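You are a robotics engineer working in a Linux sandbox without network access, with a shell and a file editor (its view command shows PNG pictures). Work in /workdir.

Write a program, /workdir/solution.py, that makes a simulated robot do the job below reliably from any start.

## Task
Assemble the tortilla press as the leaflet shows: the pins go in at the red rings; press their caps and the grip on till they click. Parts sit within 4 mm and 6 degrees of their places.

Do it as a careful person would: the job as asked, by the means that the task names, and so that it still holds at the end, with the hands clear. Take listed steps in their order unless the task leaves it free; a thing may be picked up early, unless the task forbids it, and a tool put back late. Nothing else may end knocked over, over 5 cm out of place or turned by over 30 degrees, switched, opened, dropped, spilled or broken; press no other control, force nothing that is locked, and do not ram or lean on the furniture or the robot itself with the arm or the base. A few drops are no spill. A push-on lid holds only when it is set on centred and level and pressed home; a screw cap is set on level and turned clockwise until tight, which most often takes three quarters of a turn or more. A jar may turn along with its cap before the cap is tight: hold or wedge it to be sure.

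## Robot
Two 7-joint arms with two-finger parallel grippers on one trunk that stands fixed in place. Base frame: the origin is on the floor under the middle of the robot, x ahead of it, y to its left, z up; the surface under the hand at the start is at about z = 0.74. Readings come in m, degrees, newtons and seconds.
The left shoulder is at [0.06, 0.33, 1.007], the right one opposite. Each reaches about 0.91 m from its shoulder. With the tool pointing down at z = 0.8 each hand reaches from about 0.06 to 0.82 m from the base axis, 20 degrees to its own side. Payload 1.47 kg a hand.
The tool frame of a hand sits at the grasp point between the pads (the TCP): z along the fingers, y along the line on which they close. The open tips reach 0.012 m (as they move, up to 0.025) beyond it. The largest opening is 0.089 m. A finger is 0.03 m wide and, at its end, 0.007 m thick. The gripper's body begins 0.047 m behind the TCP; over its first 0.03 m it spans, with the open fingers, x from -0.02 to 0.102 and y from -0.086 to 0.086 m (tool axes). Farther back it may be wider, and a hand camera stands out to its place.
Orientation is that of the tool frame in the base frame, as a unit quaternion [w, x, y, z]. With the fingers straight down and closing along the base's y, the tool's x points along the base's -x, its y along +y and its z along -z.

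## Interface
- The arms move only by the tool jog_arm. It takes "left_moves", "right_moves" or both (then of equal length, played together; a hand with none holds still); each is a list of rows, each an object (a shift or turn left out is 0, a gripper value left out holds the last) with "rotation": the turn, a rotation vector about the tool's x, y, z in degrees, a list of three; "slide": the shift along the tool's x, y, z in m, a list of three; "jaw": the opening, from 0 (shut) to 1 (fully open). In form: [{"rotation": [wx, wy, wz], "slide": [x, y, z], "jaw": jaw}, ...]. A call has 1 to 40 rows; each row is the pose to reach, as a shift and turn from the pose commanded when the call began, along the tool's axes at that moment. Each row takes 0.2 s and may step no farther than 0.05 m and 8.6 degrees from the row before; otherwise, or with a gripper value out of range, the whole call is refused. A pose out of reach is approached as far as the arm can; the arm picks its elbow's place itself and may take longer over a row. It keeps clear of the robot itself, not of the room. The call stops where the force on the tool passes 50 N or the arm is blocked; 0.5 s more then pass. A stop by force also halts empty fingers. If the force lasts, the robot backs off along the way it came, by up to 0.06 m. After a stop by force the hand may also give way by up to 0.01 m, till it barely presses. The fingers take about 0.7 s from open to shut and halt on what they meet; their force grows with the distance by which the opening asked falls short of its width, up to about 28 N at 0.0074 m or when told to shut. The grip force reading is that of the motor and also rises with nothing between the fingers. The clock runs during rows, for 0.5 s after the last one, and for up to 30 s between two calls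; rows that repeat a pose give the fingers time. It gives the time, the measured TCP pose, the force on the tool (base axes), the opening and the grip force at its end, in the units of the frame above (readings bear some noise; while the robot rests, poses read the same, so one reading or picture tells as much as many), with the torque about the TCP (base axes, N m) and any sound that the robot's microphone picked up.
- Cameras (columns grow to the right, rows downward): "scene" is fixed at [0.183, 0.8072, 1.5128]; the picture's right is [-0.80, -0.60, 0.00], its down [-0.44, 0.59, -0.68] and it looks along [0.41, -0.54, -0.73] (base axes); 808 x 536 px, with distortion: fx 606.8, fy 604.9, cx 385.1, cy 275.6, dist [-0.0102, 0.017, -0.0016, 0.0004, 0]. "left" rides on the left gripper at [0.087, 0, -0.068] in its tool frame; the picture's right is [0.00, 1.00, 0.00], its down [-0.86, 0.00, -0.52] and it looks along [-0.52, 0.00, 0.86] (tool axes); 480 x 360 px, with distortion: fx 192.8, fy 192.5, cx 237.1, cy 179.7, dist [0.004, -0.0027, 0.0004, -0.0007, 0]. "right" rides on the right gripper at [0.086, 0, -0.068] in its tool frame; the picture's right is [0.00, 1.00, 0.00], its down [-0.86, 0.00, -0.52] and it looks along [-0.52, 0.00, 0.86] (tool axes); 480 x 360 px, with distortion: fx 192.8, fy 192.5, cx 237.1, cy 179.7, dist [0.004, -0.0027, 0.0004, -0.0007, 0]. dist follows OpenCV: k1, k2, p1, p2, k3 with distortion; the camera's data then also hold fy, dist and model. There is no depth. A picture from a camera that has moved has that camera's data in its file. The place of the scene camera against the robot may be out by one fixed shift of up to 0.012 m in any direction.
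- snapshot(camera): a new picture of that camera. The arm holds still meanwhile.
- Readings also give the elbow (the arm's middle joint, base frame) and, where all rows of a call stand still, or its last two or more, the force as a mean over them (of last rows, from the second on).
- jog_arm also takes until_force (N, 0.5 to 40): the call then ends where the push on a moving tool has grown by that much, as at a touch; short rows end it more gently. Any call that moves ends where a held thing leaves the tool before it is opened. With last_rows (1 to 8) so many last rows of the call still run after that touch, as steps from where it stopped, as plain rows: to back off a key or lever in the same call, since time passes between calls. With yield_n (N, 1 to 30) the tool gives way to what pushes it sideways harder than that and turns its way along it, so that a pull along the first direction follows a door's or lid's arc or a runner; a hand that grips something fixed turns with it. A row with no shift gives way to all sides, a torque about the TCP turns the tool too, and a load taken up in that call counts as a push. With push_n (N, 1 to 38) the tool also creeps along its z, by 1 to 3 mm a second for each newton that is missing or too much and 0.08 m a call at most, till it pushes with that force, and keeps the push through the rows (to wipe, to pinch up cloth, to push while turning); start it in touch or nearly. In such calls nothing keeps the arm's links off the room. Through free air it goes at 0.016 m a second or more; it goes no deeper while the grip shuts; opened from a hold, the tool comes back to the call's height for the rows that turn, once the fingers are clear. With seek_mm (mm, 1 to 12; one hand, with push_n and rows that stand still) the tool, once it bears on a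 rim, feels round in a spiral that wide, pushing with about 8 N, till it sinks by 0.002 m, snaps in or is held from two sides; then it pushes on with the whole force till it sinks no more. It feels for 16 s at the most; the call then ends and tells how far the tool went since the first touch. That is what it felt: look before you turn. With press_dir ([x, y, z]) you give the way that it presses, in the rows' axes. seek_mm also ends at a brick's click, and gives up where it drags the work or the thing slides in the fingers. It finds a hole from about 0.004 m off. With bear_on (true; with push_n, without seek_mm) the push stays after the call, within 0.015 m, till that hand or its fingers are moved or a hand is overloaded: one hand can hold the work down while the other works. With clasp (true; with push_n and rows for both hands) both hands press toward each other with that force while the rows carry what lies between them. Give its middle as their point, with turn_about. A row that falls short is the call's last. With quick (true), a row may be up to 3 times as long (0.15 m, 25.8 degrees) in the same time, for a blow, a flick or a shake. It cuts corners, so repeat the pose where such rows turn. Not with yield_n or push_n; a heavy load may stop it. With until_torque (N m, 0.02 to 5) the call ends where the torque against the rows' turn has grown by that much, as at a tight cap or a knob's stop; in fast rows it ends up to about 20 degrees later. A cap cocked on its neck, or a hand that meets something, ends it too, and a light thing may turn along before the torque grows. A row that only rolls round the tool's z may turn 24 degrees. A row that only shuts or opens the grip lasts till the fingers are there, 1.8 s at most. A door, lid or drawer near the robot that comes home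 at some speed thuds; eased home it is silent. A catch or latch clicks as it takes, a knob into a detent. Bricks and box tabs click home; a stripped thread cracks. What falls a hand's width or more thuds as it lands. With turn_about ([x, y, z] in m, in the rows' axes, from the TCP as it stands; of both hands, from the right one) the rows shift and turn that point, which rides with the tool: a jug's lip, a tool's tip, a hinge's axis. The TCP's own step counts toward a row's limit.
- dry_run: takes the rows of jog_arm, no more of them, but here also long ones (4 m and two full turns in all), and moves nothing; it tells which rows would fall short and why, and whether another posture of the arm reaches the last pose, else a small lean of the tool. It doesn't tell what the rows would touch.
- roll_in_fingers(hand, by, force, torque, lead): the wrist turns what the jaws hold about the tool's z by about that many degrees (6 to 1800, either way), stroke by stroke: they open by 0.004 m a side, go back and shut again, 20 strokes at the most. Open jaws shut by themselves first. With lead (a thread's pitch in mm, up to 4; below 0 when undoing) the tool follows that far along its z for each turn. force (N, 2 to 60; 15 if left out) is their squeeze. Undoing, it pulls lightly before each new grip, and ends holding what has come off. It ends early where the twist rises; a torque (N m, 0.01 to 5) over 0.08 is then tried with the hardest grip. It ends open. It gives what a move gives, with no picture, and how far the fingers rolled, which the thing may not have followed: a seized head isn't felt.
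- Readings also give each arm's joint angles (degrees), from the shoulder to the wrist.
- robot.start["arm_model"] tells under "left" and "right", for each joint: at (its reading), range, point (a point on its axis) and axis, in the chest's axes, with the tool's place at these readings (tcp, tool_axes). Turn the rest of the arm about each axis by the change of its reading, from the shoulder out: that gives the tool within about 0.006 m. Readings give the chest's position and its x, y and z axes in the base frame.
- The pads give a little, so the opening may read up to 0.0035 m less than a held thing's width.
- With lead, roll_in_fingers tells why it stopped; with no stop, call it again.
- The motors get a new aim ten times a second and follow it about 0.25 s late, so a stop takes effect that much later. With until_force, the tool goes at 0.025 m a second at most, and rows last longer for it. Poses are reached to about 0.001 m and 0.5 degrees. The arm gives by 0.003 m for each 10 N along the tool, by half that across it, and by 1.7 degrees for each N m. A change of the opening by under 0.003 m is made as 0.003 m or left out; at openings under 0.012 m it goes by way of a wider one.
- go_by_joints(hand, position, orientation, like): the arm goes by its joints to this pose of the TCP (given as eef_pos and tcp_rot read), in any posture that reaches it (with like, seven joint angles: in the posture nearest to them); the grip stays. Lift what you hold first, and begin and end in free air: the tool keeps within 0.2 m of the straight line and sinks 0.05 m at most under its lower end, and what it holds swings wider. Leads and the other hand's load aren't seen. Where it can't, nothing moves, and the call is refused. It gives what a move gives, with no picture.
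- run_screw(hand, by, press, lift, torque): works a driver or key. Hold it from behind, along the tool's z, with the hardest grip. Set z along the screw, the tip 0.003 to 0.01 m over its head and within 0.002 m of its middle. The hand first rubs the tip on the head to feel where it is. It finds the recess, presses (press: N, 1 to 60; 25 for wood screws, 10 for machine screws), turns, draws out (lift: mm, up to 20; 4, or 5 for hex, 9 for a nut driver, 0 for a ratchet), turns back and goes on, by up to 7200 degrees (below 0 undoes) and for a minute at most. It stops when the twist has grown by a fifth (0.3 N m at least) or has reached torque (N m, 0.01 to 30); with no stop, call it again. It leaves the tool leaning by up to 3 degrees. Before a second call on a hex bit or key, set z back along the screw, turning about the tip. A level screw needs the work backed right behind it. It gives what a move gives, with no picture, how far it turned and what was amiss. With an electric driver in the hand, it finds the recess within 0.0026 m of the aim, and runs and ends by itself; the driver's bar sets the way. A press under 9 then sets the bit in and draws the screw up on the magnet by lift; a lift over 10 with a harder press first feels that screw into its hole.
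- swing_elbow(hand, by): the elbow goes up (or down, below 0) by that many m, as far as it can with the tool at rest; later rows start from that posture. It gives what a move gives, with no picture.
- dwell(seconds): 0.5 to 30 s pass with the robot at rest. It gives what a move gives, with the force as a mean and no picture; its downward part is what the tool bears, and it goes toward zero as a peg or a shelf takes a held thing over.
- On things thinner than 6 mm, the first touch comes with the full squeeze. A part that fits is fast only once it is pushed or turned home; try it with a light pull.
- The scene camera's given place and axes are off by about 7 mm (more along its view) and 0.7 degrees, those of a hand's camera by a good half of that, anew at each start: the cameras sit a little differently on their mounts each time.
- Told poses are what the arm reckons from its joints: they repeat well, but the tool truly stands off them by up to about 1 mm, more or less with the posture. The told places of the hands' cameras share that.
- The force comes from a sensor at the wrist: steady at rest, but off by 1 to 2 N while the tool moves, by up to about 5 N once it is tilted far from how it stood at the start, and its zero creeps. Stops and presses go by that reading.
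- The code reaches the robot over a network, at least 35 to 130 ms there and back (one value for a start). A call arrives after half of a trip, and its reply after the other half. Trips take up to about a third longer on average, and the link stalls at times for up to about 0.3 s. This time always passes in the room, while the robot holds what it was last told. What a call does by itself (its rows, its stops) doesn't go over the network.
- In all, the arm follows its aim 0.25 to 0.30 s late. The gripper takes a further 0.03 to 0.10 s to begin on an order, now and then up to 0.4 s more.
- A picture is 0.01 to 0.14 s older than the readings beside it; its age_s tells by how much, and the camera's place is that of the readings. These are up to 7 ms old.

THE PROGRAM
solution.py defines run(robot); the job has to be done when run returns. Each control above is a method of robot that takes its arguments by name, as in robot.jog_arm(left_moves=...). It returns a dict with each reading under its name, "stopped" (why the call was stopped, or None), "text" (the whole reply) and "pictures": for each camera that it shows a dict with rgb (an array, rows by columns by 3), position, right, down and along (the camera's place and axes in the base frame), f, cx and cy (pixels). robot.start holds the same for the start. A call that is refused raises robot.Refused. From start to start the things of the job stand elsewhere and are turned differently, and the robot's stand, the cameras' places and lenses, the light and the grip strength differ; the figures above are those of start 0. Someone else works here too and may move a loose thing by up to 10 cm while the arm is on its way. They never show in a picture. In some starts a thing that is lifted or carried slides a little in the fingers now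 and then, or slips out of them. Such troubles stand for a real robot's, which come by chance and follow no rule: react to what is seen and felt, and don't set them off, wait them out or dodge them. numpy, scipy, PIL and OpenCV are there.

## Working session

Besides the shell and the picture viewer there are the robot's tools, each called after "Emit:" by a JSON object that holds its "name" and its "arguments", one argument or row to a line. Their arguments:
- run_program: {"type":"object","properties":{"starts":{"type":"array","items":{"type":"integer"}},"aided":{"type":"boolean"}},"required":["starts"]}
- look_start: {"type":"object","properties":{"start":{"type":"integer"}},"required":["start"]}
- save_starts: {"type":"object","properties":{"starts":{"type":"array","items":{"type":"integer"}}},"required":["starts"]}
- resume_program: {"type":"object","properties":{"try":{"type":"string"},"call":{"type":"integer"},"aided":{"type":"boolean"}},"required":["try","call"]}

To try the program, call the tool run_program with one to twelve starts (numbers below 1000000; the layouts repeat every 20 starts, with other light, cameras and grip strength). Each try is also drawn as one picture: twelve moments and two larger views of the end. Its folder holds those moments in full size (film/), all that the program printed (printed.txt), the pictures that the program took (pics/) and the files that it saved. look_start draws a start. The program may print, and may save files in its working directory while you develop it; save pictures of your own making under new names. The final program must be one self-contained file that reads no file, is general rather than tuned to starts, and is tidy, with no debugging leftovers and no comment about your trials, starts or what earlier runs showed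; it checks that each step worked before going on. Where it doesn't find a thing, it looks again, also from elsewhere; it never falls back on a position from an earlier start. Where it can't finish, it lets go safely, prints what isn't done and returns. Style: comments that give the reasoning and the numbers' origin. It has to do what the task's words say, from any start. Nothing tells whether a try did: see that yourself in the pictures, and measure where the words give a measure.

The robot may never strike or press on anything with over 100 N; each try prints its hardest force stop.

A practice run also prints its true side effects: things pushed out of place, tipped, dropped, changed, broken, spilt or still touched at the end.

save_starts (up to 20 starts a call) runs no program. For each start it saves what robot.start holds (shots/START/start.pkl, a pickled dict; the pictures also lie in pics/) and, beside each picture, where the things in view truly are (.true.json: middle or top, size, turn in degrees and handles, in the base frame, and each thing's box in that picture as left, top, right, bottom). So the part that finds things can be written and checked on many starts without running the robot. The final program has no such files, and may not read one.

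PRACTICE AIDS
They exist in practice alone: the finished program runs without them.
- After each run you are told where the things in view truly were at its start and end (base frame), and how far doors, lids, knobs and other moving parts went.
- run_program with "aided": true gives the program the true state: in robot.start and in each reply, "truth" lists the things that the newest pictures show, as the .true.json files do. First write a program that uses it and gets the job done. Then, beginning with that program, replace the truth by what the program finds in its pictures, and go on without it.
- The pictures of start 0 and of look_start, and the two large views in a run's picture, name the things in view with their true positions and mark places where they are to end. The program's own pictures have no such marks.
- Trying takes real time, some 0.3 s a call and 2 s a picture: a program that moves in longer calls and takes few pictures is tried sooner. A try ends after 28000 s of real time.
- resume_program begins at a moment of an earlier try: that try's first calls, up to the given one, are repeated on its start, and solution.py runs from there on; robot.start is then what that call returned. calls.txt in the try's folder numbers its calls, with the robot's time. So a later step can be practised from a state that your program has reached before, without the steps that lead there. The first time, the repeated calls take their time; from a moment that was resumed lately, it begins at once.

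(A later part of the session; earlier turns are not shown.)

Emit:
{"name": "run_program", "arguments": {
  "starts": [92,93,94,95,96,97,98,99,100,101,102,103]
}}

```text
start 92: the program ran to its end; ended at 916 s after 382 calls; force stops 0; side effects: none; picture: runs/028_start92/film.png
truly, at the start (base frame, m): press base middle [0.594, 0.098, 0.796], turned -91.0 degrees; press lid middle [0.618, 0.39, 0.763], turned 133.0 degrees; press lever middle [0.674, -0.066, 0.754], turned -90.0 degrees; hinge pin middle [0.531, -0.214, 0.76], turned -95.0 degrees; hinge pin middle [0.584, -0.218, 0.76], turned -95.0 degrees; lever grip middle [0.844, -0.078, 0.752], turned -80.0 degrees; end cap middle [0.697, -0.245, 0.751], turned -16.0 degrees; end cap middle [0.699, -0.116, 0.751], turned -19.0 degrees; pin rest middle [0.558, -0.211, 0.75], turned -95.0 degrees
truly, at the end (base frame, m): press base middle [0.595, 0.098, 0.796], turned -91.0 degrees; press lid middle [0.615, 0.1, 0.793], turned -91.0 degrees; press lever middle [0.571, 0.1, 0.831], turned -91.0 degrees; hinge pin middle [0.477, 0.098, 0.83], turned -92.0 degrees; hinge pin middle [0.71, 0.096, 0.794], turned -92.0 degrees; lever grip middle [0.689, 0.098, 0.831], turned -91.0 degrees; end cap middle [0.711, 0.15, 0.794], turned 179.0 degrees; end cap middle [0.477, 0.152, 0.83], turned 0.0 degrees; pressure knob middle [0.61, 0.695, 0.779], turned -90.0 degrees; drip pan middle [0.625, 0.605, 0.752], turned 0.0 degrees; parts board middle [0.61, 0.755, 0.758], turned -90.0 degrees; pin rest middle [0.557, -0.211, 0.75], turned -94.0 degrees; crank handle middle [0.725, 0.701, 0.752], turned 148.0 degrees
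#382 The press is assembled.
#382 calls 382 real 1208 cpu 34

start 93: the program ran to its end; ended at 817 s after 356 calls; force stops 0; side effects: none; picture: runs/028_start93/film.png
truly, at the start (base frame, m): press base middle [0.63, 0.173, 0.796], turned -105.0 degrees; press lid middle [0.559, 0.465, 0.763], turned 38.0 degrees; press lever middle [0.675, -0.009, 0.754], turned -85.0 degrees; hinge pin middle [0.475, -0.101, 0.76], turned -103.0 degrees; hinge pin middle [0.528, -0.113, 0.76], turned -103.0 degrees; lever grip middle [0.694, -0.083, 0.752], turned -118.0 degrees; end cap middle [0.634, -0.14, 0.751], turned -18.0 degrees; end cap middle [0.597, -0.074, 0.751], turned 14.0 degrees; pin rest middle [0.503, -0.102, 0.75], turned -103.0 degrees
truly, at the end (base frame, m): press base middle [0.631, 0.173, 0.796], turned -104.0 degrees; press lid middle [0.65, 0.169, 0.793], turned -104.0 degrees; press lever middle [0.609, 0.179, 0.831], turned -104.0 degrees; hinge pin middle [0.743, 0.143, 0.794], turned -105.0 degrees; hinge pin middle [0.518, 0.199, 0.83], turned -105.0 degrees; lever grip middle [0.724, 0.151, 0.831], turned -104.0 degrees; end cap middle [0.531, 0.252, 0.83], turned 166.0 degrees; end cap middle [0.756, 0.196, 0.794], turned 165.0 degrees; brass wing nut middle [0.485, 0.735, 0.75], turned -90.0 degrees; brass wing nut middle [0.545, 0.735, 0.75], turned -90.0 degrees; drip pan middle [0.625, 0.655, 0.752], turned 0.0 degrees; pressure knob middle [0.61, 0.745, 0.779], turned -90.0 degrees; lower bearing middle [0.485, 0.81, 0.753], turned -90.0 degrees; upper bearing middle [0.547, 0.81, 0.775], turned -90.0 degrees; parts board middle [0.61, 0.805, 0.758], turned -90.0 degrees; coil spring middle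 [0.61, 0.815, 0.761], turned -90.0 degrees
#356 The press is assembled.
#356 calls 356 real 1154 cpu 30

start 94: the program ran to its end; ended at 1008 s after 434 calls; force stops 0; side effects: none; picture: runs/028_start94/film.png
truly, at the start (base frame, m): press base middle [0.616, 0.18, 0.796], turned 84.0 degrees; press lid middle [0.596, 0.444, 0.763], turned -94.0 degrees; press lever middle [0.727, 0.01, 0.754], turned -86.0 degrees; hinge pin middle [0.494, -0.093, 0.76], turned -95.0 degrees; hinge pin middle [0.548, -0.097, 0.76], turned -95.0 degrees; lever grip middle [0.702, -0.069, 0.752], turned -105.0 degrees; end cap middle [0.624, -0.061, 0.751], turned 19.0 degrees; end cap middle [0.633, -0.2, 0.751], turned 19.0 degrees; pin rest middle [0.521, -0.09, 0.75], turned -95.0 degrees
truly, at the end (base frame, m): press base middle [0.62, 0.177, 0.796], turned 86.0 degrees; press lid middle [0.6, 0.178, 0.793], turned 86.0 degrees; press lever middle [0.642, 0.175, 0.831], turned 86.0 degrees; hinge pin middle [0.504, 0.187, 0.794], turned 85.0 degrees; hinge pin middle [0.736, 0.171, 0.83], turned 176.0 degrees; lever grip middle [0.524, 0.183, 0.831], turned 86.0 degrees; end cap middle [0.733, 0.117, 0.83], turned 176.0 degrees; end cap middle [0.5, 0.132, 0.794], turned 177.0 degrees; drip pan middle [0.625, 0.655, 0.752], turned 0.0 degrees; pressure knob middle [0.61, 0.745, 0.779], turned -90.0 degrees; parts board middle [0.61, 0.805, 0.758], turned -90.0 degrees
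#434 The press is assembled.
#434 calls 434 real 1347 cpu 40

start 95: the program ran to its end; ended at 769 s after 332 calls; force stops 0; side effects: none; picture: runs/028_start95/film.png
truly, at the start (base frame, m): press base middle [0.612, 0.175, 0.796], turned -77.0 degrees; press lid middle [0.595, 0.473, 0.763], turned 99.0 degrees; press lever middle [0.719, 0.009, 0.754], turned -93.0 degrees; hinge pin middle [0.462, -0.098, 0.76], turned -126.0 degrees; hinge pin middle [0.506, -0.13, 0.76], turned -126.0 degrees; lever grip middle [0.625, -0.093, 0.752], turned -65.0 degrees; end cap middle [0.602, -0.156, 0.751], turned 10.0 degrees; end cap middle [0.775, -0.142, 0.751], turned -19.0 degrees; pin rest middle [0.487, -0.11, 0.75], turned -126.0 degrees
truly, at the end (base frame, m): press base middle [0.612, 0.176, 0.796], turned -77.0 degrees; press lid middle [0.632, 0.181, 0.793], turned -77.0 degrees; press lever middle [0.588, 0.171, 0.831], turned -78.0 degrees; hinge pin middle [0.498, 0.148, 0.83], turned -163.0 degrees; hinge pin middle [0.725, 0.2, 0.794], turned -167.0 degrees; lever grip middle [0.704, 0.196, 0.831], turned -78.0 degrees; end cap middle [0.713, 0.253, 0.794], turned -167.0 degrees; end cap middle [0.486, 0.201, 0.83], turned -170.0 degrees; drip pan middle [0.575, 0.655, 0.752], turned 0.0 degrees; crank handle middle [0.675, 0.751, 0.752], turned 148.0 degrees
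#332 The press is assembled.
#332 calls 332 real 1040 cpu 30

start 96: the program ran to its end; ended at 922 s after 406 calls; force stops 0; side effects: none; picture: runs/028_start96/film.png
truly, at the start (base frame, m): press base middle [0.601, 0.182, 0.796], turned -93.0 degrees; press lid middle [0.527, 0.45, 0.763], turned -11.0 degrees; press lever middle [0.637, -0.017, 0.754], turned -87.0 degrees; hinge pin middle [0.43, -0.151, 0.76], turned -67.0 degrees; hinge pin middle [0.48, -0.13, 0.76], turned -67.0 degrees; lever grip middle [0.747, -0.086, 0.752], turned -114.0 degrees; end cap middle [0.61, -0.092, 0.751], turned 28.0 degrees; end cap middle [0.549, -0.188, 0.751], turned 3.0 degrees; pin rest middle [0.453, -0.136, 0.75], turned -67.0 degrees
truly, at the end (base frame, m): press base middle [0.602, 0.182, 0.796], turned -93.0 degrees; press lid middle [0.622, 0.182, 0.793], turned -92.0 degrees; press lever middle [0.577, 0.183, 0.831], turned -92.0 degrees; hinge pin middle [0.718, 0.175, 0.794], turned 177.0 degrees; hinge pin middle [0.484, 0.186, 0.83], turned -40.0 degrees; lever grip middle [0.696, 0.179, 0.831], turned -92.0 degrees; end cap middle [0.487, 0.24, 0.83], turned 177.0 degrees; end cap middle [0.721, 0.229, 0.794], turned 177.0 degrees; brass wing nut middle [0.435, 0.735, 0.75], turned -90.0 degrees; drip pan middle [0.575, 0.655, 0.752], turned 0.0 degrees; pressure knob middle [0.56, 0.745, 0.779], turned -90.0 degrees; brass wing nut middle [0.495, 0.735, 0.75], turned -90.0 degrees; lower bearing middle [0.435, 0.81, 0.753], turned -90.0 degrees; parts board middle [0.56, 0.805, 0.758], turned -90.0 degrees; upper bearing middle [0.497, 0.81, 0.775], turned -90.0 degrees; coil spring middle [0.56, 0.815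, 0.761], turned -90.0 degrees
#35 lid: the lid has moved
#195 lever: the lever slipped out of the fingers
#406 The press is assembled.
#406 calls 406 real 1212 cpu 39

start 97: the program ran to its end; ended at 885 s after 375 calls; force stops 0; side effects: none; picture: runs/028_start97/film.png
truly, at the start (base frame, m): press base middle [0.659, 0.172, 0.796], turned -86.0 degrees; press lid middle [0.604, 0.44, 0.763], turned -132.0 degrees; press lever middle [0.635, 0.016, 0.754], turned -87.0 degrees; hinge pin middle [0.527, -0.109, 0.76], turned -112.0 degrees; hinge pin middle [0.577, -0.129, 0.76], turned -112.0 degrees; lever grip middle [0.818, -0.035, 0.752], turned -86.0 degrees; end cap middle [0.662, -0.054, 0.751], turned 10.0 degrees; end cap middle [0.669, -0.166, 0.751], turned 34.0 degrees; pin rest middle [0.553, -0.115, 0.75], turned -112.0 degrees
truly, at the end (base frame, m): press base middle [0.62, 0.173, 0.796], turned -85.0 degrees; press lid middle [0.64, 0.176, 0.793], turned -85.0 degrees; press lever middle [0.595, 0.171, 0.831], turned -85.0 degrees; hinge pin middle [0.503, 0.161, 0.83], turned 1.0 degrees; lever grip middle [0.714, 0.18, 0.831], turned -85.0 degrees; end cap middle [0.498, 0.216, 0.83], turned 6.0 degrees; end cap middle [0.73, 0.236, 0.794], turned -175.0 degrees; brass wing nut middle [0.485, 0.735, 0.75], turned -90.0 degrees; brass wing nut middle [0.545, 0.735, 0.75], turned -90.0 degrees; drip pan middle [0.625, 0.655, 0.752], turned 0.0 degrees; pressure knob middle [0.61, 0.745, 0.779], turned -90.0 degrees; lower bearing middle [0.485, 0.81, 0.753], turned -90.0 degrees; upper bearing middle [0.547, 0.81, 0.775], turned -90.0 degrees; parts board middle [0.61, 0.805, 0.758], turned -90.0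 degrees; coil spring middle [0.61, 0.815, 0.761], turned -90.0 degrees; lower bearing middle [0.485, 0.88, 0.753], turned -90.0 degrees
#375 The press is assembled.
#375 calls 375 real 1160 cpu 41

start 98: the program ran to its end; ended at 937 s after 407 calls; force stops 0; side effects: none; picture: runs/028_start98/film.png
truly, at the start (base frame, m): press base middle [0.631, 0.155, 0.796], turned -94.0 degrees; press lid middle [0.618, 0.438, 0.763], turned -1.0 degrees; press lever middle [0.634, -0.012, 0.754], turned -97.0 degrees; hinge pin middle [0.519, -0.131, 0.76], turned -115.0 degrees; hinge pin middle [0.568, -0.154, 0.76], turned -115.0 degrees; lever grip middle [0.829, 0.045, 0.752], turned -64.0 degrees; end cap middle [0.639, -0.129, 0.751], turned -25.0 degrees; end cap middle [0.663, -0.182, 0.751], turned 13.0 degrees; pin rest middle [0.546, -0.138, 0.75], turned -115.0 degrees
truly, at the end (base frame, m): press base middle [0.632, 0.155, 0.796], turned -94.0 degrees; press lid middle [0.652, 0.155, 0.793], turned -94.0 degrees; press lever middle [0.609, 0.157, 0.831], turned -94.0 degrees; hinge pin middle [0.515, 0.162, 0.83], turned -6.0 degrees; hinge pin middle [0.747, 0.145, 0.794], turned 176.0 degrees; lever grip middle [0.728, 0.149, 0.831], turned -94.0 degrees; end cap middle [0.519, 0.216, 0.83], turned 175.0 degrees; end cap middle [0.751, 0.2, 0.794], turned 175.0 degrees; drip pan middle [0.625, 0.655, 0.752], turned 0.0 degrees; pressure knob middle [0.61, 0.745, 0.779], turned -90.0 degrees; parts board middle [0.61, 0.805, 0.758], turned -90.0 degrees
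#35 lid: the lid has moved
#407 The press is assembled.
#407 calls 407 real 1254 cpu 36

start 99: the program ran to its end; ended at 663 s after 272 calls; force stops 0; side effects: none; picture: runs/028_start99/film.png
truly, at the start (base frame, m): press base middle [0.66, 0.096, 0.796], turned -91.0 degrees; press lid middle [0.606, 0.394, 0.763], turned -59.0 degrees; press lever middle [0.649, -0.045, 0.754], turned -92.0 degrees; hinge pin middle [0.533, -0.151, 0.76], turned -84.0 degrees; hinge pin middle [0.586, -0.145, 0.76], turned -84.0 degrees; lever grip middle [0.673, -0.139, 0.752], turned -77.0 degrees; end cap middle [0.621, -0.251, 0.751], turned 42.0 degrees; end cap middle [0.571, -0.238, 0.751], turned 26.0 degrees; pin rest middle [0.559, -0.143, 0.75], turned -84.0 degrees
truly, at the end (base frame, m): press base middle [0.661, 0.096, 0.796], turned -90.0 degrees; press lid middle [0.681, 0.097, 0.793], turned -90.0 degrees; press lever middle [0.788, -0.175, 0.754], turned 0.0 degrees; hinge pin middle [0.533, -0.151, 0.76], turned -102.0 degrees; hinge pin middle [0.777, 0.094, 0.794], turned 179.0 degrees; lever grip middle [0.673, -0.139, 0.752], turned -77.0 degrees; end cap middle [0.621, -0.251, 0.751], turned 42.0 degrees; end cap middle [0.778, 0.148, 0.794], turned 179.0 degrees; pressure knob middle [0.61, 0.695, 0.779], turned -90.0 degrees; drip pan middle [0.625, 0.605, 0.752], turned 0.0 degrees; lower bearing middle [0.485, 0.76, 0.753], turned -90.0 degrees; upper bearing middle [0.547, 0.76, 0.775], turned -90.0 degrees; parts board middle [0.61, 0.755, 0.758], turned -90.0 degrees; coil spring middle [0.61, 0.765, 0.761], turned -90.0 degrees; lower bearing middle [0.485, 0.83, 0.753], turned -90.0 degrees; upper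 bearing middle [0.547, 0.83, 0.775], turned -90.0 degrees
#175 lever: the lever slipped out of the fingers
#216 lever: there is no way to bring the lever to its place
#242 lever: there is no way to bring the lever to its place
#242 lever: there is no way to bring the lever to its place
#242 lever: there is no way to bring the lever to its place
#268 lever: there is no way to bring the lever to its place
#268 lever: there is no way to bring the lever to its place
#268 lever: there is no way to bring the lever to its place
#272 Not done: lever, lever's pin, lever's pin's cap, grip
#272 calls 272 real 941 cpu 73

start 100: the program ran to its end; ended at 804 s after 360 calls; force stops 0; side effects: none; picture: runs/028_start100/film.png
truly, at the start (base frame, m): press base middle [0.634, 0.201, 0.796], turned -89.0 degrees; press lid middle [0.585, 0.478, 0.763], turned -24.0 degrees; press lever middle [0.732, 0.071, 0.754], turned -90.0 degrees; hinge pin middle [0.436, -0.091, 0.76], turned -94.0 degrees; hinge pin middle [0.49, -0.095, 0.76], turned -94.0 degrees; lever grip middle [0.673, 0.001, 0.752], turned -65.0 degrees; end cap middle [0.556, -0.019, 0.751], turned 39.0 degrees; end cap middle [0.538, -0.118, 0.751], turned -14.0 degrees; pin rest middle [0.463, -0.088, 0.75], turned -94.0 degrees
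truly, at the end (base frame, m): press base middle [0.597, 0.201, 0.796], turned -88.0 degrees; press lid middle [0.616, 0.203, 0.793], turned -88.0 degrees; press lever middle [0.575, 0.201, 0.831], turned -88.0 degrees; hinge pin middle [0.481, 0.195, 0.83], turned -169.0 degrees; hinge pin middle [0.713, 0.204, 0.794], turned -178.0 degrees; lever grip middle [0.693, 0.205, 0.831], turned -88.0 degrees; end cap middle [0.479, 0.25, 0.83], turned -178.0 degrees; end cap middle [0.711, 0.258, 0.794], turned -178.0 degrees; drip pan middle [0.575, 0.705, 0.752], turned 0.0 degrees
#360 The press is assembled.
#360 calls 360 real 1111 cpu 39

start 101: the program ran to its end; ended at 896 s after 380 calls; force stops 0; side effects: none; picture: runs/028_start101/film.png
truly, at the start (base frame, m): press base middle [0.558, 0.111, 0.796], turned 83.0 degrees; press lid middle [0.643, 0.384, 0.763], turned -18.0 degrees; press lever middle [0.584, -0.052, 0.754], turned -89.0 degrees; hinge pin middle [0.467, -0.182, 0.76], turned -108.0 degrees; hinge pin middle [0.518, -0.199, 0.76], turned -108.0 degrees; lever grip middle [0.73, -0.128, 0.752], turned -93.0 degrees; end cap middle [0.657, -0.133, 0.751], turned 40.0 degrees; end cap middle [0.606, -0.226, 0.751], turned 29.0 degrees; pin rest middle [0.494, -0.186, 0.75], turned -108.0 degrees
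truly, at the end (base frame, m): press base middle [0.558, 0.111, 0.796], turned 83.0 degrees; press lid middle [0.538, 0.114, 0.793], turned 83.0 degrees; press lever middle [0.58, 0.108, 0.831], turned 83.0 degrees; hinge pin middle [0.443, 0.127, 0.794], turned 82.0 degrees; hinge pin middle [0.674, 0.098, 0.83], turned 17.0 degrees; lever grip middle [0.462, 0.123, 0.831], turned 83.0 degrees; end cap middle [0.667, 0.044, 0.83], turned 173.0 degrees; end cap middle [0.436, 0.073, 0.794], turned -7.0 degrees; pressure knob middle [0.56, 0.695, 0.779], turned -90.0 degrees; drip pan middle [0.575, 0.605, 0.752], turned 0.0 degrees; parts board middle [0.56, 0.755, 0.758], turned -90.0 degrees; crank handle middle [0.675, 0.701, 0.752], turned 148.0 degrees; pin rest middle [0.494, -0.186, 0.75], turned -108.0 degrees
#380 The press is assembled.
#380 calls 380 real 1282 cpu 40

start 102: the program ran to its end; ended at 955 s after 427 calls; force stops 0; side effects: none; picture: runs/028_start102/film.png
truly, at the start (base frame, m): press base middle [0.601, 0.153, 0.796], turned -96.0 degrees; press lid middle [0.65, 0.418, 0.763], turned 61.0 degrees; press lever middle [0.658, 0.005, 0.754], turned -90.0 degrees; hinge pin middle [0.507, -0.082, 0.76], turned -103.0 degrees; hinge pin middle [0.56, -0.094, 0.76], turned -103.0 degrees; lever grip middle [0.64, -0.1, 0.752], turned -63.0 degrees; end cap middle [0.703, -0.077, 0.751], turned 8.0 degrees; end cap middle [0.844, -0.135, 0.751], turned 21.0 degrees; pin rest middle [0.535, -0.083, 0.75], turned -103.0 degrees
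truly, at the end (base frame, m): press base middle [0.601, 0.153, 0.796], turned -96.0 degrees; press lid middle [0.621, 0.151, 0.793], turned -96.0 degrees; press lever middle [0.58, 0.157, 0.831], turned -96.0 degrees; hinge pin middle [0.486, 0.164, 0.83], turned -97.0 degrees; hinge pin middle [0.716, 0.138, 0.794], turned -97.0 degrees; lever grip middle [0.698, 0.144, 0.831], turned -96.0 degrees; end cap middle [0.492, 0.218, 0.83], turned 174.0 degrees; end cap middle [0.723, 0.192, 0.794], turned 173.0 degrees; brass wing nut middle [0.485, 0.735, 0.75], turned -90.0 degrees; brass wing nut middle [0.545, 0.735, 0.75], turned -90.0 degrees; drip pan middle [0.625, 0.655, 0.752], turned 0.0 degrees; pressure knob middle [0.61, 0.745, 0.779], turned -90.0 degrees; lower bearing middle [0.485, 0.81, 0.753], turned -90.0 degrees; upper bearing middle [0.547, 0.81, 0.775], turned -90.0 degrees; parts board middle [0.61, 0.805, 0.758], turned -90.0 degrees; lower bearing middle [0.485, 0.88, 0.753], turned -90.0 degrees
#187 lever: the lever has moved
#204 lever: the lever slipped out of the fingers
#427 The press is assembled.
#427 calls 427 real 1338 cpu 45

start 103: the program ran to its end; ended at 905 s after 393 calls; force stops 0; side effects: none; picture: runs/028_start103/film.png
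truly, at the start (base frame, m): press base middle [0.584, 0.074, 0.796], turned -91.0 degrees; press lid middle [0.586, 0.352, 0.763], turned -112.0 degrees; press lever middle [0.674, -0.118, 0.754], turned -94.0 degrees; hinge pin middle [0.475, -0.19, 0.76], turned -87.0 degrees; hinge pin middle [0.529, -0.188, 0.76], turned -87.0 degrees; lever grip middle [0.597, -0.058, 0.752], turned -82.0 degrees; end cap middle [0.704, -0.269, 0.751], turned 0.0 degrees; end cap middle [0.731, -0.208, 0.751], turned 40.0 degrees; pin rest middle [0.502, -0.184, 0.75], turned -87.0 degrees
truly, at the end (base frame, m): press base middle [0.584, 0.074, 0.796], turned -91.0 degrees; press lid middle [0.604, 0.075, 0.793], turned -91.0 degrees; press lever middle [0.561, 0.076, 0.831], turned -91.0 degrees; hinge pin middle [0.7, 0.07, 0.794], turned -92.0 degrees; hinge pin middle [0.467, 0.075, 0.83], turned -92.0 degrees; lever grip middle [0.68, 0.073, 0.831], turned -91.0 degrees; end cap middle [0.468, 0.129, 0.83], turned 179.0 degrees; end cap middle [0.701, 0.125, 0.794], turned 179.0 degrees; pressure knob middle [0.56, 0.645, 0.779], turned -90.0 degrees; drip pan middle [0.575, 0.555, 0.752], turned 0.0 degrees; parts board middle [0.56, 0.705, 0.758], turned -90.0 degrees; crank handle middle [0.675, 0.651, 0.752], turned 148.0 degrees; wringer crank middle [0.677, 0.74, 0.751], turned 0.0 degrees; pin rest middle [0.502, -0.184, 0.75], turned -88.0 degrees
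#39 lid: the lid slipped out of the fingers
#393 The press is assembled.
#393 calls 393 real 1184 cpu 40
```

```bash
cd /workdir; cat dev/lg.sh; cat dev/rec.py; awk -F'[# ]' '{print}' runs/028_start99/log.txt | sed -n '1,5p'; grep -n "" runs/028_start99/log.txt | wc -l
```

```text
#!/bin/bash
# lg.sh dir from_pattern [lines] [width]
sed -n "/$2/,\$p" runs/$1/log.txt | grep -v "go_by" | sed 's/stopped in row \([0-9]*\) ([a-z]* hand): the force on the tool changed by as much as was asked.*/TOUCH \1/; s/ el\[.*\] *$//; s/, /,/g; s/   */ /g' | head -${3:-80} | cut -c1-${4:-150}

# ---- development recorder (not part of the final program)
import pickle as _pk, time as _tm, traceback as _tb, zlib as _zl, builtins as _bi
_F=None
def _log(*a): _F.write(' '.join(map(str,a))+'\n'); _F.flush()
def print(*a): _bi.print(f'#{len(_R.log)}',*a); _log('PRINT',*a)
def _d(T):
    sp,l=spin_and_lean(T); return f'{(T[:3,3]*1000).round(1).tolist()} {sp:.0f}/{norm(l):.0f}'
class _Rec:
    def __init__(s,robot): s.r=robot; s.start=robot.start; s.Refused=robot.Refused; s.log=[]; s.fits=[]; s.n=0
    def __getattr__(s,name):
        def call(**k):
            try: r=getattr(s.r,name)(**k)
            except s.Refused as e: s.log.append((name,k,'REFUSED '+str(e))); print('   REFUSED',name,e); raise
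            s.log.append((name,k,r)); n=len(s.log)
            if name=='dry_run':
                if 'every row is in reach' not in r['text']: _log('  #',n,'dry',r['text'][-300:].replace('\n',' '))
            elif name=='snapshot': _log('  #',n,'snap',k['camera'])
            else:
                extra=[l for l in r['text'].split('\n') if l and not l.startswith(('time_s','left_','right_','chest','left joints','right joints'))]
                hs=[h for h in SIDE if h+'_moves' in k or k.get('hand')==h]; o=''
                for h in hs:
                    w,x,y,z=r[h+'_tcp_rot']; T=pose_of(r[h+'_eef_pos'],Rotation.from_quat([x,y,z,w]))
                    o+=f" {h[0].upper()} {_d(T)} w{r[h+'_width']*1000:.1f} F{r.get(h+'_mean force',r[h+'_force'])}"+(f" el{np.round(r[h+'_elbow'],2).tolist()}" if 'until_force' not in k and len(hs)==1 else '')
                _log('  #',n,f"t{r.get('time_s'):.0f}",name.replace('jog_arm','jog'),k.get('until_force',''),o,' | '.join(extra)[:230])
            return r
        return call
def _hook(cls,name,after=None,before=None):
    f=getattr(cls,name)
    def g(self,*a,**k):
        if before: before(self,*a,**k)
        r=f(self,*a,**k)
        if after: after(self,r,*a,**k)
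        return r
    setattr(cls,name,g)
def _view(self,r,*a,**k): r.n=len(_R.log)
_hook(Handler,'view_of',_view)
def _fit(self,r,part,guesses,views,*a,**k):
    if r[1] is None: return
    _R.fits.append((len(_R.log),[v.n for v in views],[v.camera.offset for v in views],part.name,r[0],r[1],guesses[0]))
    if len(views)<5:
        d=untwist(inv(guesses[0])@r[1]); _log(f'      fit {part.name} {r[0]:.2f}',(d[:3]*1000).round(1).tolist(),np.degrees(d[3:]).round(1).tolist())
_hook(World,'best_fit',_fit)
def _save(self,seat):
    w=self.world
    st=dict(call=len(_R.log),step=self.seats.index(seat),parts=[(p.pose,p.front_known) for p in w.parts+[w.rest]],mounted=[w.parts.index(p) for p in w.mounted],
            cams={h:(c.offset,c.wood) for h,c in self.cameras.items()},room=[(sh.solids,T) for sh,T in w.room],inland=(w.inland*1000).clip(0,255).astype(np.uint8),bare=(w.bare*1000).clip(0,255).astype(np.uint8))
    _pk.dump(st,open(f"state{st['step']}.pkl",'wb'))
def _state(self,tag):
    _log(tag,' '.join(f"{p.name}{(p.pose[:3,3]*1000).round().astype(int).tolist()}/{heading(p.pose[:,0]):.0f}" if p.pose is not None else p.name+'?' for p in self.world.parts))
_hook(Handler,'survey',lambda self,r:_state(self,'SURVEY'))
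_hook(Assembly,'attempt',lambda self,r,seat:_log('DONE',seat.name,np.round(np.multiply(seat.misfit(),(1000,1000,1)),1)),lambda self,seat:(_log('STEP',seat.name),_save(self,seat)) if not seat.tries else None)
_hook(Planner,'first_leg',lambda self,r,part,goal:r[0] and _log(' PLAN',part.name,r[0][0],_d(part.pose@r[0][1]),'->',_d(r[0][3]@r[0][1]),'final' if r[1] else 'stage'))
_hook(Assembly,'sight',lambda self,r,seat,v:_log('    sight',np.round(np.multiply(seat.misfit(),(1000,1000,1)),1).tolist()))
_hook(Assembly,'line_up',lambda self,r,seat:_log('    line_up',np.round(r*1000,1).tolist()))
_hook(Assembly,'advance',lambda self,r,*a:_log('    short',round(r*1000,1)))
for _n in ('guide','press','finish','examine'): _hook(Assembly,_n,None,lambda self,seat,*a,_n=_n:_log(' '+_n.upper(),np.round(np.multiply(seat.misfit(),(1000,1000,1)),1).tolist()))
for _n in ('locate','find_front','pick','lay_down','drag_clear'): _hook(Handler,_n,None,lambda self,part,*a,_n=_n:_log(' '+_n.upper(),part.name))
_hook(World,'front_signs',lambda self,r,*a:_log('      signs',round(r[0],2),round(r[3],2)))
_hook(World,'take_stock',None,lambda self,v:_log(' STOCK'))
_run=run
def run(robot):
    global _R,_F
    _F=open('log.txt','w'); _R=_Rec(robot); t=_tm.time()
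    try: (_experiment if '_experiment' in globals() else _run)(_R)
    except Exception: print(_tb.format_exc())
    finally:
        print('calls',len(_R.log),'real',round(_tm.time()-t),'cpu',round(_tm.process_time()))
        open('rec.pkl','wb').write(_zl.compress(_pk.dumps((dict(robot.start),_R.log)),1))
        _pk.dump(_R.fits,open('fits.pkl','wb'))
_hook(Assembly,'skew',lambda self,r:_log('  SKEW',round(r*1000,1),[round(float((inv(self.world.base.pose)@p.pose)[0,3])*1000,1) for p in (self.world.lid,self.world.lever,self.world.grip)]))
_hook(Assembly,'straighten',None,lambda self:_log('STEP straighten'))
def _e(T): return f"{(T[:3,3]*1000).round(1).tolist()} ypr {Rotation.from_matrix(T[:3,:3]).as_euler('ZYX',degrees=True).round().tolist()}"
_hook(World,'find_fallen',lambda self,r,p,v,*a:_log('  FALLEN',r,a[0],_e(p.pose) if r else '',round(agreement(p,p.pose,v,self.things(p)),2) if r else ''))
  # 2 t6 jog   R [399.7, -520.1, 999.9] -130/0 w88.7 F[0.09, -0.04, -0.01] el[-0.02, -0.43, 1.28] 
  # 3 t8 go_by_joints   R [399.3, -520.5, 1000.0] -130/0 w88.7 F[0.0, -0.1, 0.2] el[0.03, -0.32, 1.3] 
  # 5 t14 jog   L [619.7, 379.8, 949.9] 90/0 w88.7 F[0.16, -0.07, 0.51] el[0.2, 0.33, 1.27] 
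  # 6 snap left
  # 8 t19 jog   L [601.0, 300.3, 950.1] -180/0 w88.7 F[-0.01, 0.06, 0.0] el[0.18, 0.3, 1.28] 
327
```

View /workdir/runs/028_start99/film.png

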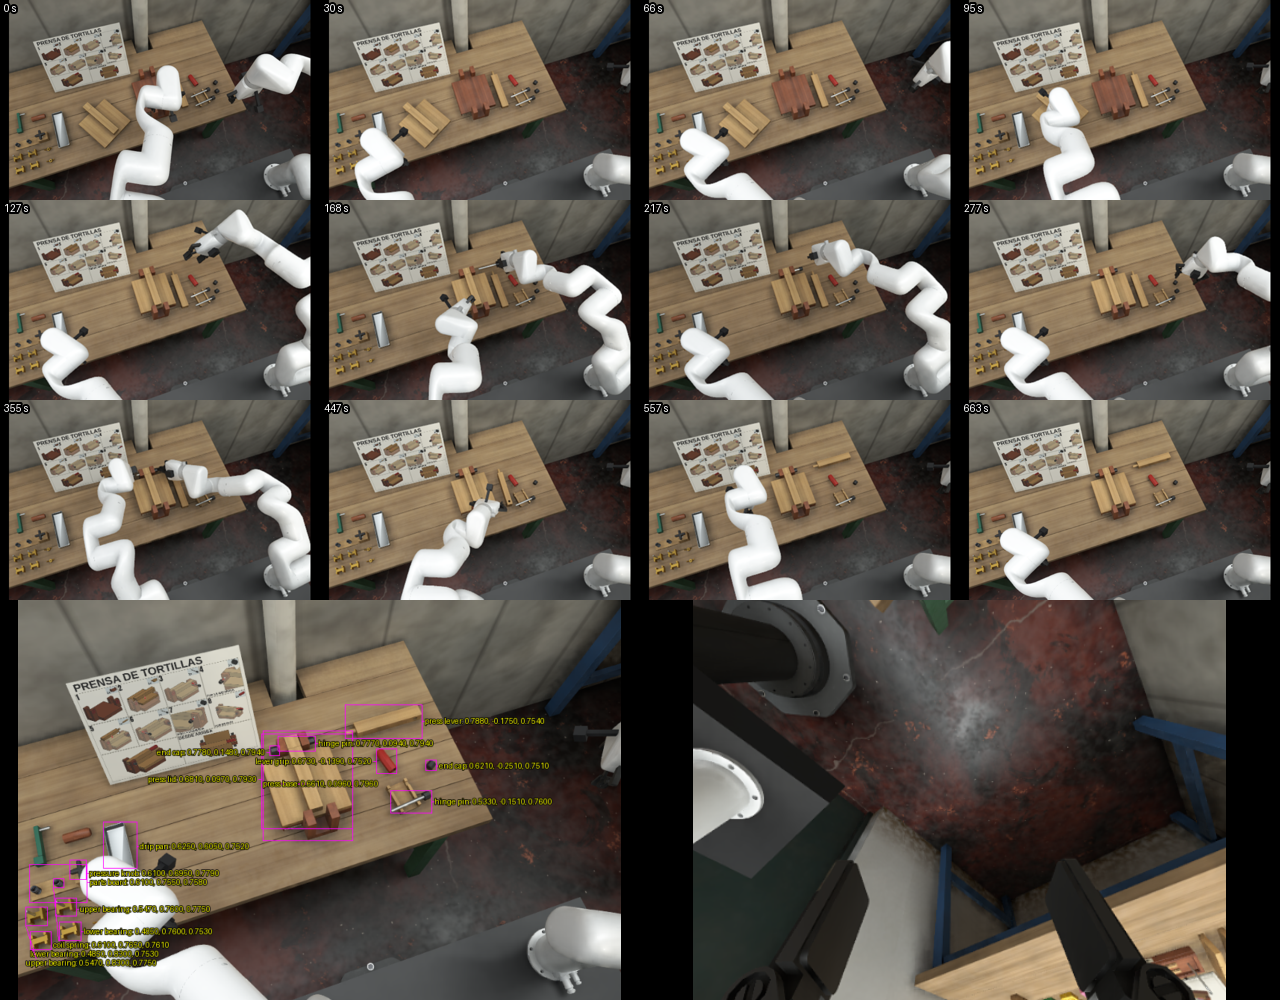

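```bash
cd /workdir; cat src/f_planner.py
```

```text
# ---------------------------------------------------------------------------------------- planning

SPARE, RELEASE = 9 * MM, 5 * MM  # the jaws open this much wider than a part, to take it and to leave it
MARGIN = 1.5 * MM  # the least clearance: the told poses and the fits are each good to about 1 mm
HALF_HOVER, HOVER = frame(z=-20 * MM), frame(z=-45 * MM)  # the latter has the grasp point in mid-picture
LEAD_IN = 23 * MM  # fingertips that are to bear on a face start this far from it
CRUISE = BENCH + 0.135  # what travels stays 24 mm over the tall posts, wherever they may have been put


class Seat:
    """A part's place in the press: `home` in the frame of the `anchor`, the part that takes it.

    stops:    the distances from home, in mm, at which the part halts for a look on its way in
    nearly:   from how far short of home the fingertips can push it the rest of the way
    landmark: for a part that goes in level, the thing that it meets first
    faces:    its outer face and, for a push fit, the one that the other hand must back, each as
              (part, pose in the press frame with x pointing inward, half its height)
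    """

    def __init__(self, name, part, anchor, home, stops, nearly=3, landmark=None, faces=()):
        self.name, self.part, self.anchor, self.home = name, part, anchor, home
        self.stops, self.nearly, self.landmark, self.faces = np.array(stops) * MM, nearly * MM, landmark, faces
        self.axial, self.snaps, self.clicked = landmark is not None, len(faces) == 2, False
        self.tries, self.checked, part.seat = 0, False, self

    @property
    def done(self):
        """A push fit clicks only at home; for the rest, 3 mm leave a margin to the task's 4."""
        return self.clicked if self.snaps else self.misfit()[0] < 3 * MM

    @property
    def way(self):
        return (self.anchor.pose @ self.home)[:3, 0] if self.axial else -UP

    def target(self, short=0.0):
        """The part's pose `short` of home; a round part keeps the roll that it has."""
        pose = self.anchor.pose @ self.home
        if self.axial:
            turn = inv(pose) @ self.part.pose
            pose = pose @ frame(roll=np.degrees(np.arctan2(turn[2, 1] - turn[1, 2], turn[1, 1] + turn[2, 2])))
        return shifted(pose, -short * self.way)

    def misfit(self):
        """How far the part is short of home, how far it is off its line, and by what angle."""
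        short = (self.target()[:3, 3] - self.part.pose[:3, 3]) @ self.way
        return (short, *apart(self.target(short), self.part.pose))


class Goal:
    """Where a part is to go: a stack of equally good poses, and the straight run into them.

    sight: a point in the part's frame that the hand's camera must see
    props: the poses, with their costs, in which the other hand could back the push
    """

    def __init__(self, poses, run_in, sight=None, props=None):
        self.poses, self.run_in, self.sight, self.props = poses, run_in, sight, props


@lru_cache(maxsize=None)
def grasps_of(kind):
    """All directions from which a kind of part can be pinched, 15 degrees apart.

    Returns a typical tool pose for each, and for each the width and the poses and costs of its
    offsets: along the faces, and with the fingertips up to 12 mm past their middle, or a little short.
    """
    typical, options = [], []
    for pinch, tilt, flip in itertools.product(kind.pinches, range(0, 360, 15), (0, 180)):
        turn, tip = frame(pitch=tilt) @ frame(yaw=flip), tip_reach(pinch.width)
        offsets = box(pinch.slides, (0,), range(-6, 13, 2))
        poses = shifted(np.tile(turn, (len(offsets), 1, 1)),
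                        offsets * (1, 0, 0) + (offsets[:, 2:] - tip) * turn[:3, 2])
        face = carry(inv(poses), pinch.face)
        covered = ((np.abs(face[..., 0]) < PAD_HALF_WIDTH * MM) & (face[..., 2] < tip)).mean(1)
        covered = np.minimum(covered / pinch.most_covered, 1)
        costs = 3 * (1 - covered) ** 2 + 10 * np.abs(face[..., 0].mean(1)) + 15 * (12 * MM - offsets[:, 2])
        typical.append(pinch.pose @ turn @ frame(z=6 * MM - tip))
        options.append((pinch.width, pinch.pose @ poses, np.where(covered > 0.35, costs, np.inf)))
    return np.array(typical), options


@lru_cache(maxsize=None)
def fingertip_poses(half_height):
    """Poses of the shut hand that bear on an upright face at the origin and push along x, and costs.

    Leaning forward, the front edge of the tips meets the middle of the face. Leaning back, the
    fingers hook over its upper edge, which is less sure but reaches farther.
    """
    poses, costs = [], []
    for tilt, roll, flip in itertools.product((-30, -15, 15, 30, 45), range(-45, 46, 15), (1, -1)):
        contact, overlap = (0, 0) if tilt > 0 else (half_height * MM, (half_height + 4) * MM)
        poses.append(frame(roll=roll) @ frame(z=contact, pitch=-tilt) @ FINGERS_DOWN
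                     @ frame(PAD_HALF_WIDTH * MM, 0, overlap - tip_reach(0), yaw=90 - 90 * flip))
        costs.append(0.4 * (tilt < 0) + 0.2 * (flip < 0))
    return np.array(poses), np.array(costs)


def tightness(gaps):
    """A cost for small clearances."""
    return np.where(gaps < MARGIN, np.inf, 0.6 * ramp(gaps, 6 * MM, MARGIN) ** 2)


def crowding(hand, tools, other_tools):
    """A cost for how near the two arms come to each other, and for crossing them."""
    points, others = limb(hand, tools), limb(OTHER[hand], other_tools)
    least = norm(points[..., None, :] - others[..., None, :, :], axis=-1).min((-2, -1))
    crossed = ramp(SIDE[hand] * (others[..., 2, 1] - points[..., 2, 1]), -0.03, 0.1)
    # The links touch when these points are 0.127 m apart.
    return np.where(least < 0.145, np.inf, 2 * ramp(least, 0.25, 0.135) ** 2 + 2 * crossed)


def reaching_over(way):
    """A cost for each hand that pushes this way: an arm from the far side leaves the other no room to watch."""
    return np.array([1.5 * max(0, side * way[1]) for side in SIDE.values()])


class Planner:
    """Chooses hands, grasps and places. Costs are near 0 for what is easy, and 1 or more for what is hard."""

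    def __init__(self, world, arms):
        self.world, self.arms = world, arms
        self.first_station = None

    def effort(self, hand, tools):
        """The strain of working at these poses, and of coming down to them from the cruising height."""
        costs = np.full(tools.shape[:-2], np.inf)
        steep = tools[..., 2, 2] < -0.5
        above = tools[steep] @ HOVER
        above[:, 2, 3] = np.maximum(above[:, 2, 3], CRUISE + 0.03)
        costs[steep] = np.maximum(self.arms.strain(hand, tools[steep]), self.arms.strain(hand, above))
        return costs

    def props(self, seat, face, short=0.0):
        """The clear poses in which shut fingertips can push a face home from `short` of it, and their costs."""
        _, pose, half_height = face
        pose = self.world.base.pose @ pose
        poses, costs = fingertip_poses(half_height)
        obstacles = self.world.obstacles(*(part for part, _, _ in seat.faces))
        gaps = [min(gap(hand_shape(0), pose @ frame(-back) @ tips, obstacles, 0.01)
                    for back in (0, short, short + LEAD_IN)) for tips in poses]
        return pose @ poses, costs + tightness(np.array(gaps))

    def prop_costs(self, hand, props, other_tools):
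        poses, costs = props
        return costs + self.effort(hand, poses) + crowding(hand, poses, other_tools[..., None, :, :])

    def tip_costs(self, front, back=None):
        """A table over the hand at the front face, its poses there, and the other hand's at the back."""
        costs = np.array([front[1] + self.effort(hand, front[0]) for hand in SIDE])
        if back is None:
            return costs
        return costs[..., None] + [self.prop_costs(OTHER[hand], back, front[0]) for hand in SIDE]

    def goal_for(self, seat):
        home, run_in = seat.anchor.pose @ seat.home, -seat.way * seat.stops[0]
        if not seat.axial:
            return Goal(home[None], run_in)
        # A pin or a cap may lie on any of its eight flats, so every roll about its axis is tried.
        poses = np.array([home @ frame(roll=roll) for roll in range(0, 360, 15)])
        ahead = np.array([seat.part.shape.high[0] + 10 * MM, 0, 0])
        return Goal(poses, run_in, ahead, self.props(seat, seat.faces[1]) if seat.snaps else None)

    def goal_costs(self, goal, grasps):
        """A table over hands, the goal's poses and the grasps."""
        tools = goal.poses[:, None] @ grasps
        costs = np.array([np.maximum(self.effort(hand, tools), self.effort(hand, shifted(tools, goal.run_in)))
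                          for hand in SIDE])
        costs += reaching_over(-unit(goal.run_in))[:, None, None]
        if goal.sight is not None:
            _, down, along = carry(inv(grasps @ TOLD_MOUNT), goal.sight[None])[:, 0].T
            costs[..., (down > 0.6 * along) | (down < -0.75 * along)] = np.inf
        if goal.props is not None:
            for table, hand in zip(costs, SIDE):
                able = np.isfinite(table)
                table[able] += self.prop_costs(OTHER[hand], goal.props, tools[able]).min(-1, initial=np.inf)
        return costs

    def transfer(self, part, start, goal, limit=np.inf):
        """The best way to take a part from `start` to a goal: its cost, and (hand, grasp, width, end).

        A part that is already held keeps its hand and grasp.
        """
        obstacles = self.world.obstacles(part, *self.world.riders(part, start))
        if part.hand:
            typical, options = part.grasp[None], [(part.width, part.grasp[None], np.zeros(1))]
            taking = np.array([[0 if hand == part.hand else np.inf] for hand in SIDE])
        else:
            typical, options = grasps_of(part.kind)
            taking = np.array([self.effort(hand, start @ typical) for hand in SIDE])

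        def leaving(width, pose):
            """Tests, as (hand's shape, part's pose, way back, obstacles), for the open hand's way to or from it."""
            around = obstacles + [(rider.shape, at) for rider, at in self.world.riders(part, pose).items()]
            return [(hand_shape(width), pose, back, around) for back in (np.eye(4), HALF_HOVER, HOVER)]

        def best_offset(direction, tests):
            width, grasps, costs = options[direction]
            tests = tests + [(hand_shape(width + 14 * MM), np.eye(4), np.eye(4), [(part.shape, np.eye(4))])]
            tests += [] if part.hand else leaving(width + SPARE, start)
            hoped = np.where(np.isfinite(costs), 0.0, np.inf)
            for shape, pose, back, things in tests:
                able = np.isfinite(hoped)
                hoped[able] = np.maximum(hoped[able], tightness(corner_gaps(shape, pose @ grasps[able] @ back, things)))

            def exactly(k):
                least = min(gap(shape, pose @ grasps[k] @ back, things, 0.006) for shape, pose, back, things in tests)
                return tightness(least) - hoped[k], grasps[k]

            return cheapest(costs + hoped, exactly, slack=0.2)

        @lru_cache(maxsize=None)
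        def can_take(direction):
            return best_offset(direction, [])[1] is not None

        def outcome(side, end, direction):
            if not can_take(direction):
                return np.inf, None
            width, end = options[direction][0], goal.poses[end]
            run_in = [(hand_shape(width), shifted(end, k * goal.run_in), np.eye(4), obstacles) for k in (0, 0.5, 1)]
            # To let go the hand needs no margin, since a light touch does no harm then.
            cost, grasp = best_offset(direction, run_in + leaving(width + RELEASE - 2 * MARGIN, end))
            return cost, (list(SIDE)[side], grasp, width, end)

        return cheapest(taking[:, None] + self.goal_costs(goal, typical), outcome, limit, slack=0.6)

    def free_poses(self, part, tilt=0.0):
        """Poses in which a part can be laid on bare bench, with room for the fingers round it."""
        lying = frame(pitch=tilt) @ part.kind.outlines[0][0][0]
        height = BENCH - carry(lying, part.shape.corners)[:, 2].min()
        poses = np.array([frame(0, 0, height, yaw) @ lying for yaw in range(0, 360, 30)])
        places = PLAN[::12, ::12][self.world.bare[::12, ::12] > 0.03]
        poses = np.vstack([shifted(poses, (x, y, 0)) for x, y in places] or [poses[:0]])
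        points = carry(poses, np.vstack([part.shape.corners, part.kind.inside]))
        free = (read_plan(self.world.inland, points) > 0.04) & (read_plan(self.world.bare, points) > 0.01)
        poses, things = poses[free.all(1)], self.world.things(part)
        poses = poses[corner_gaps(part.shape, poses, things, 0.03) >= 0.03]
        # A long part could still lie right across a small one.
        edges = np.vstack([carry(pose, shape.points[::4]) for shape, pose in things])
        return poses[part.shape.near(carry(inv(poses), edges), 0.03).min(-1) >= 0.03]

    def into_open(self, part):
        """A transfer to a free place near by, or None.

        The hand cannot lean far enough to lay an upended part flat: tipped 12 degrees past its balance, it falls over.
        """
        length, _, height = part.shape.high - part.shape.low
        toppling = part.upended and not part.hand
        stages = self.free_poses(part, toppling * np.sign(part.pose[2, 0]) * (12 - heading(np.array([height, length]))))
        stages = stages[np.argsort(norm(stages[:, :3, 3] - part.pose[:3, 3], axis=1))[:360]]
        if part in self.world.caps:
            stages = np.vstack([stages @ frame(roll=roll) for roll in (0, 45, 90, 135)])
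        return self.transfer(part, part.pose, Goal(stages, 0.03 * UP))[1]

    def first_leg(self, part, goal):
        """The transfer to make now, or None if the part is hemmed in, and whether it ends at the goal.

        A stop on the bench lets the other hand take over, or the same one take the part another way.
        """
        if part.upended:
            return self.into_open(part), False
        direct, plan = self.transfer(part, part.pose, goal)
        detour = 1.5  # the cost put on handling a part twice
        if direct > detour + 1.5 and (goal.sight is not None or plan is None):
            typical, stages = grasps_of(part.kind)[0], self.free_poses(part)
            there = np.array([self.effort(hand, stages[:, None] @ typical) for hand in SIDE])
            taking = np.array([self.effort(hand, part.pose @ typical) for hand in SIDE])
            legs = [(there + ends[:, None]).min((0, 2)) for ends in (taking, self.goal_costs(goal, typical).min(1))]
            tried = itertools.count()

            def both_legs(k):
                if next(tried) > 25:
                    return np.inf, None
                first, leg = self.transfer(part, part.pose, Goal(stages[k][None], 0.03 * UP), legs[0][k] + 2)
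                second, onward = self.transfer(part, stages[k], goal, legs[1][k] + 2)
                return (first + second - legs[0][k] - legs[1][k] if leg and onward else np.inf), leg

            way = norm(stages[:, :3, 3] - part.pose[:3, 3], axis=1)
            leg = cheapest(legs[0] + legs[1] + way + detour, both_legs, direct - 0.6, slack=1.5)[1]
            if leg:
                return leg, False
        if plan:
            return plan, True
        if gap(part.shape, part.pose, self.world.things(part)) > 0.025:
            raise Setback(f"there is no way to bring the {part.name} to its place")
        return self.into_open(part), False

    def way_out(self, part):
        """How shut fingertips can slide a hemmed-in part into the open: (hand, pose on its top, shift), or None."""
        things = self.world.things(part) + self.world.room[1:]
        corners = carry(part.pose, part.shape.corners)

        def room(shift):
            on_bench = read_plan(self.world.inland, corners + shift).min() > 0.02
            return on_bench * sum(gap(part.shape, shifted(part.pose, share * shift), things) for share in (0.3, 1))

        shift = max([0.04 * frame(yaw=way)[:3, 0] for way in range(0, 360, 30)], key=room)
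        if room(shift) < room(0) + 0.005 or corners[:, 2].min() > BENCH + 0.005:
            return None
        top = (*(part.pose @ part.kind.pinches[0].pose)[:2, 3], corners[:, 2].max() + tip_reach(0))
        tools = np.array([tool_at(top, spin) for spin in range(0, 360, 30)])

        def clear(side, k):
            least = min(gap(hand_shape(0), shifted(tools[k], share * shift), things) for share in (0, 0.5, 1))
            return tightness(least), (list(SIDE)[side], tools[k], shift)

        return cheapest(np.array([self.effort(hand, tools) for hand in SIDE]), clear)[1]

    def step_effort(self, base, seat):
        """How hard it is, with the base at that pose, to hold a pin at home, or both ends of a push fit."""
        def props(face):
            tips, costs = fingertip_poses(face[2])
            tools = base @ face[1] @ tips
            return tools, np.where(corner_gaps(hand_shape(0), tools, self.world.room[1:]) < 0.01, np.inf, costs)

        if seat.snaps:
            return self.tip_costs(*map(props, seat.faces)).min()
        # The hand leans 15 degrees so as to see the pin's tip; rolled by over 30 it would foul the lid.
        home = base @ seat.home
        tools = np.array([home @ frame(roll=roll) @ frame(-0.012, pitch=-15) @ FINGERS_DOWN for roll in (-30, 0, 30)])
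        return (self.tip_costs((tools, 0)).min(1) + reaching_over(home[:3, 0])).min()

    def better_station(self, seats, bearable):
        """A transfer that slides the base to where the hands can work on it, or None if it does well enough."""
        world, base = self.world, self.world.base
        efforts = [self.step_effort(base.pose, seat) for seat in seats]
        if max(efforts) < bearable:
            return None
        self.first_station = base.pose if self.first_station is None else self.first_station
        steps = (-90, -60, -40, -20, 0, 20, 40, 60, 90)
        poses = np.array([shifted(base.pose @ frame(yaw=yaw), shift) for shift in box(steps, steps, (0,))
                          for yaw in range(-20, 21, 10)])
        others = world.things(base, *world.mounted) + world.room[1:]
        poses = poses[(read_plan(world.inland, carry(poses, base.shape.corners)) > 0.015).all(1)
                      & (corner_gaps(base.shape, poses, others, 0.012) >= 0.012)]
        # If at all possible, the base stays within 50 mm and 30 degrees of where it was found.
        distance, angle = np.transpose([apart(self.first_station, pose) for pose in poses] or np.zeros((0, 2)))
        costs = 10 * distance + angle / 40 + 3 * ramp(distance, 0.04, 0.055) + 3 * ramp(angle, 20, 30)

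        def outcome(k):
            effort = sum(self.step_effort(poses[k], seat) for seat in seats)
            if effort + costs[k] > sum(efforts) - 0.5:
                return np.inf, None
            if min(gap(base.shape, between(base.pose, poses[k], share), others) for share in (0.5, 1)) < 0.01:
                return np.inf, None
            plan = self.transfer(base, base.pose, Goal(poses[k][None], np.zeros(3)))[1]
            return (effort if plan else np.inf), plan

        return cheapest(costs, outcome, sum(efforts), slack=0.3 * len(seats))[1]
```

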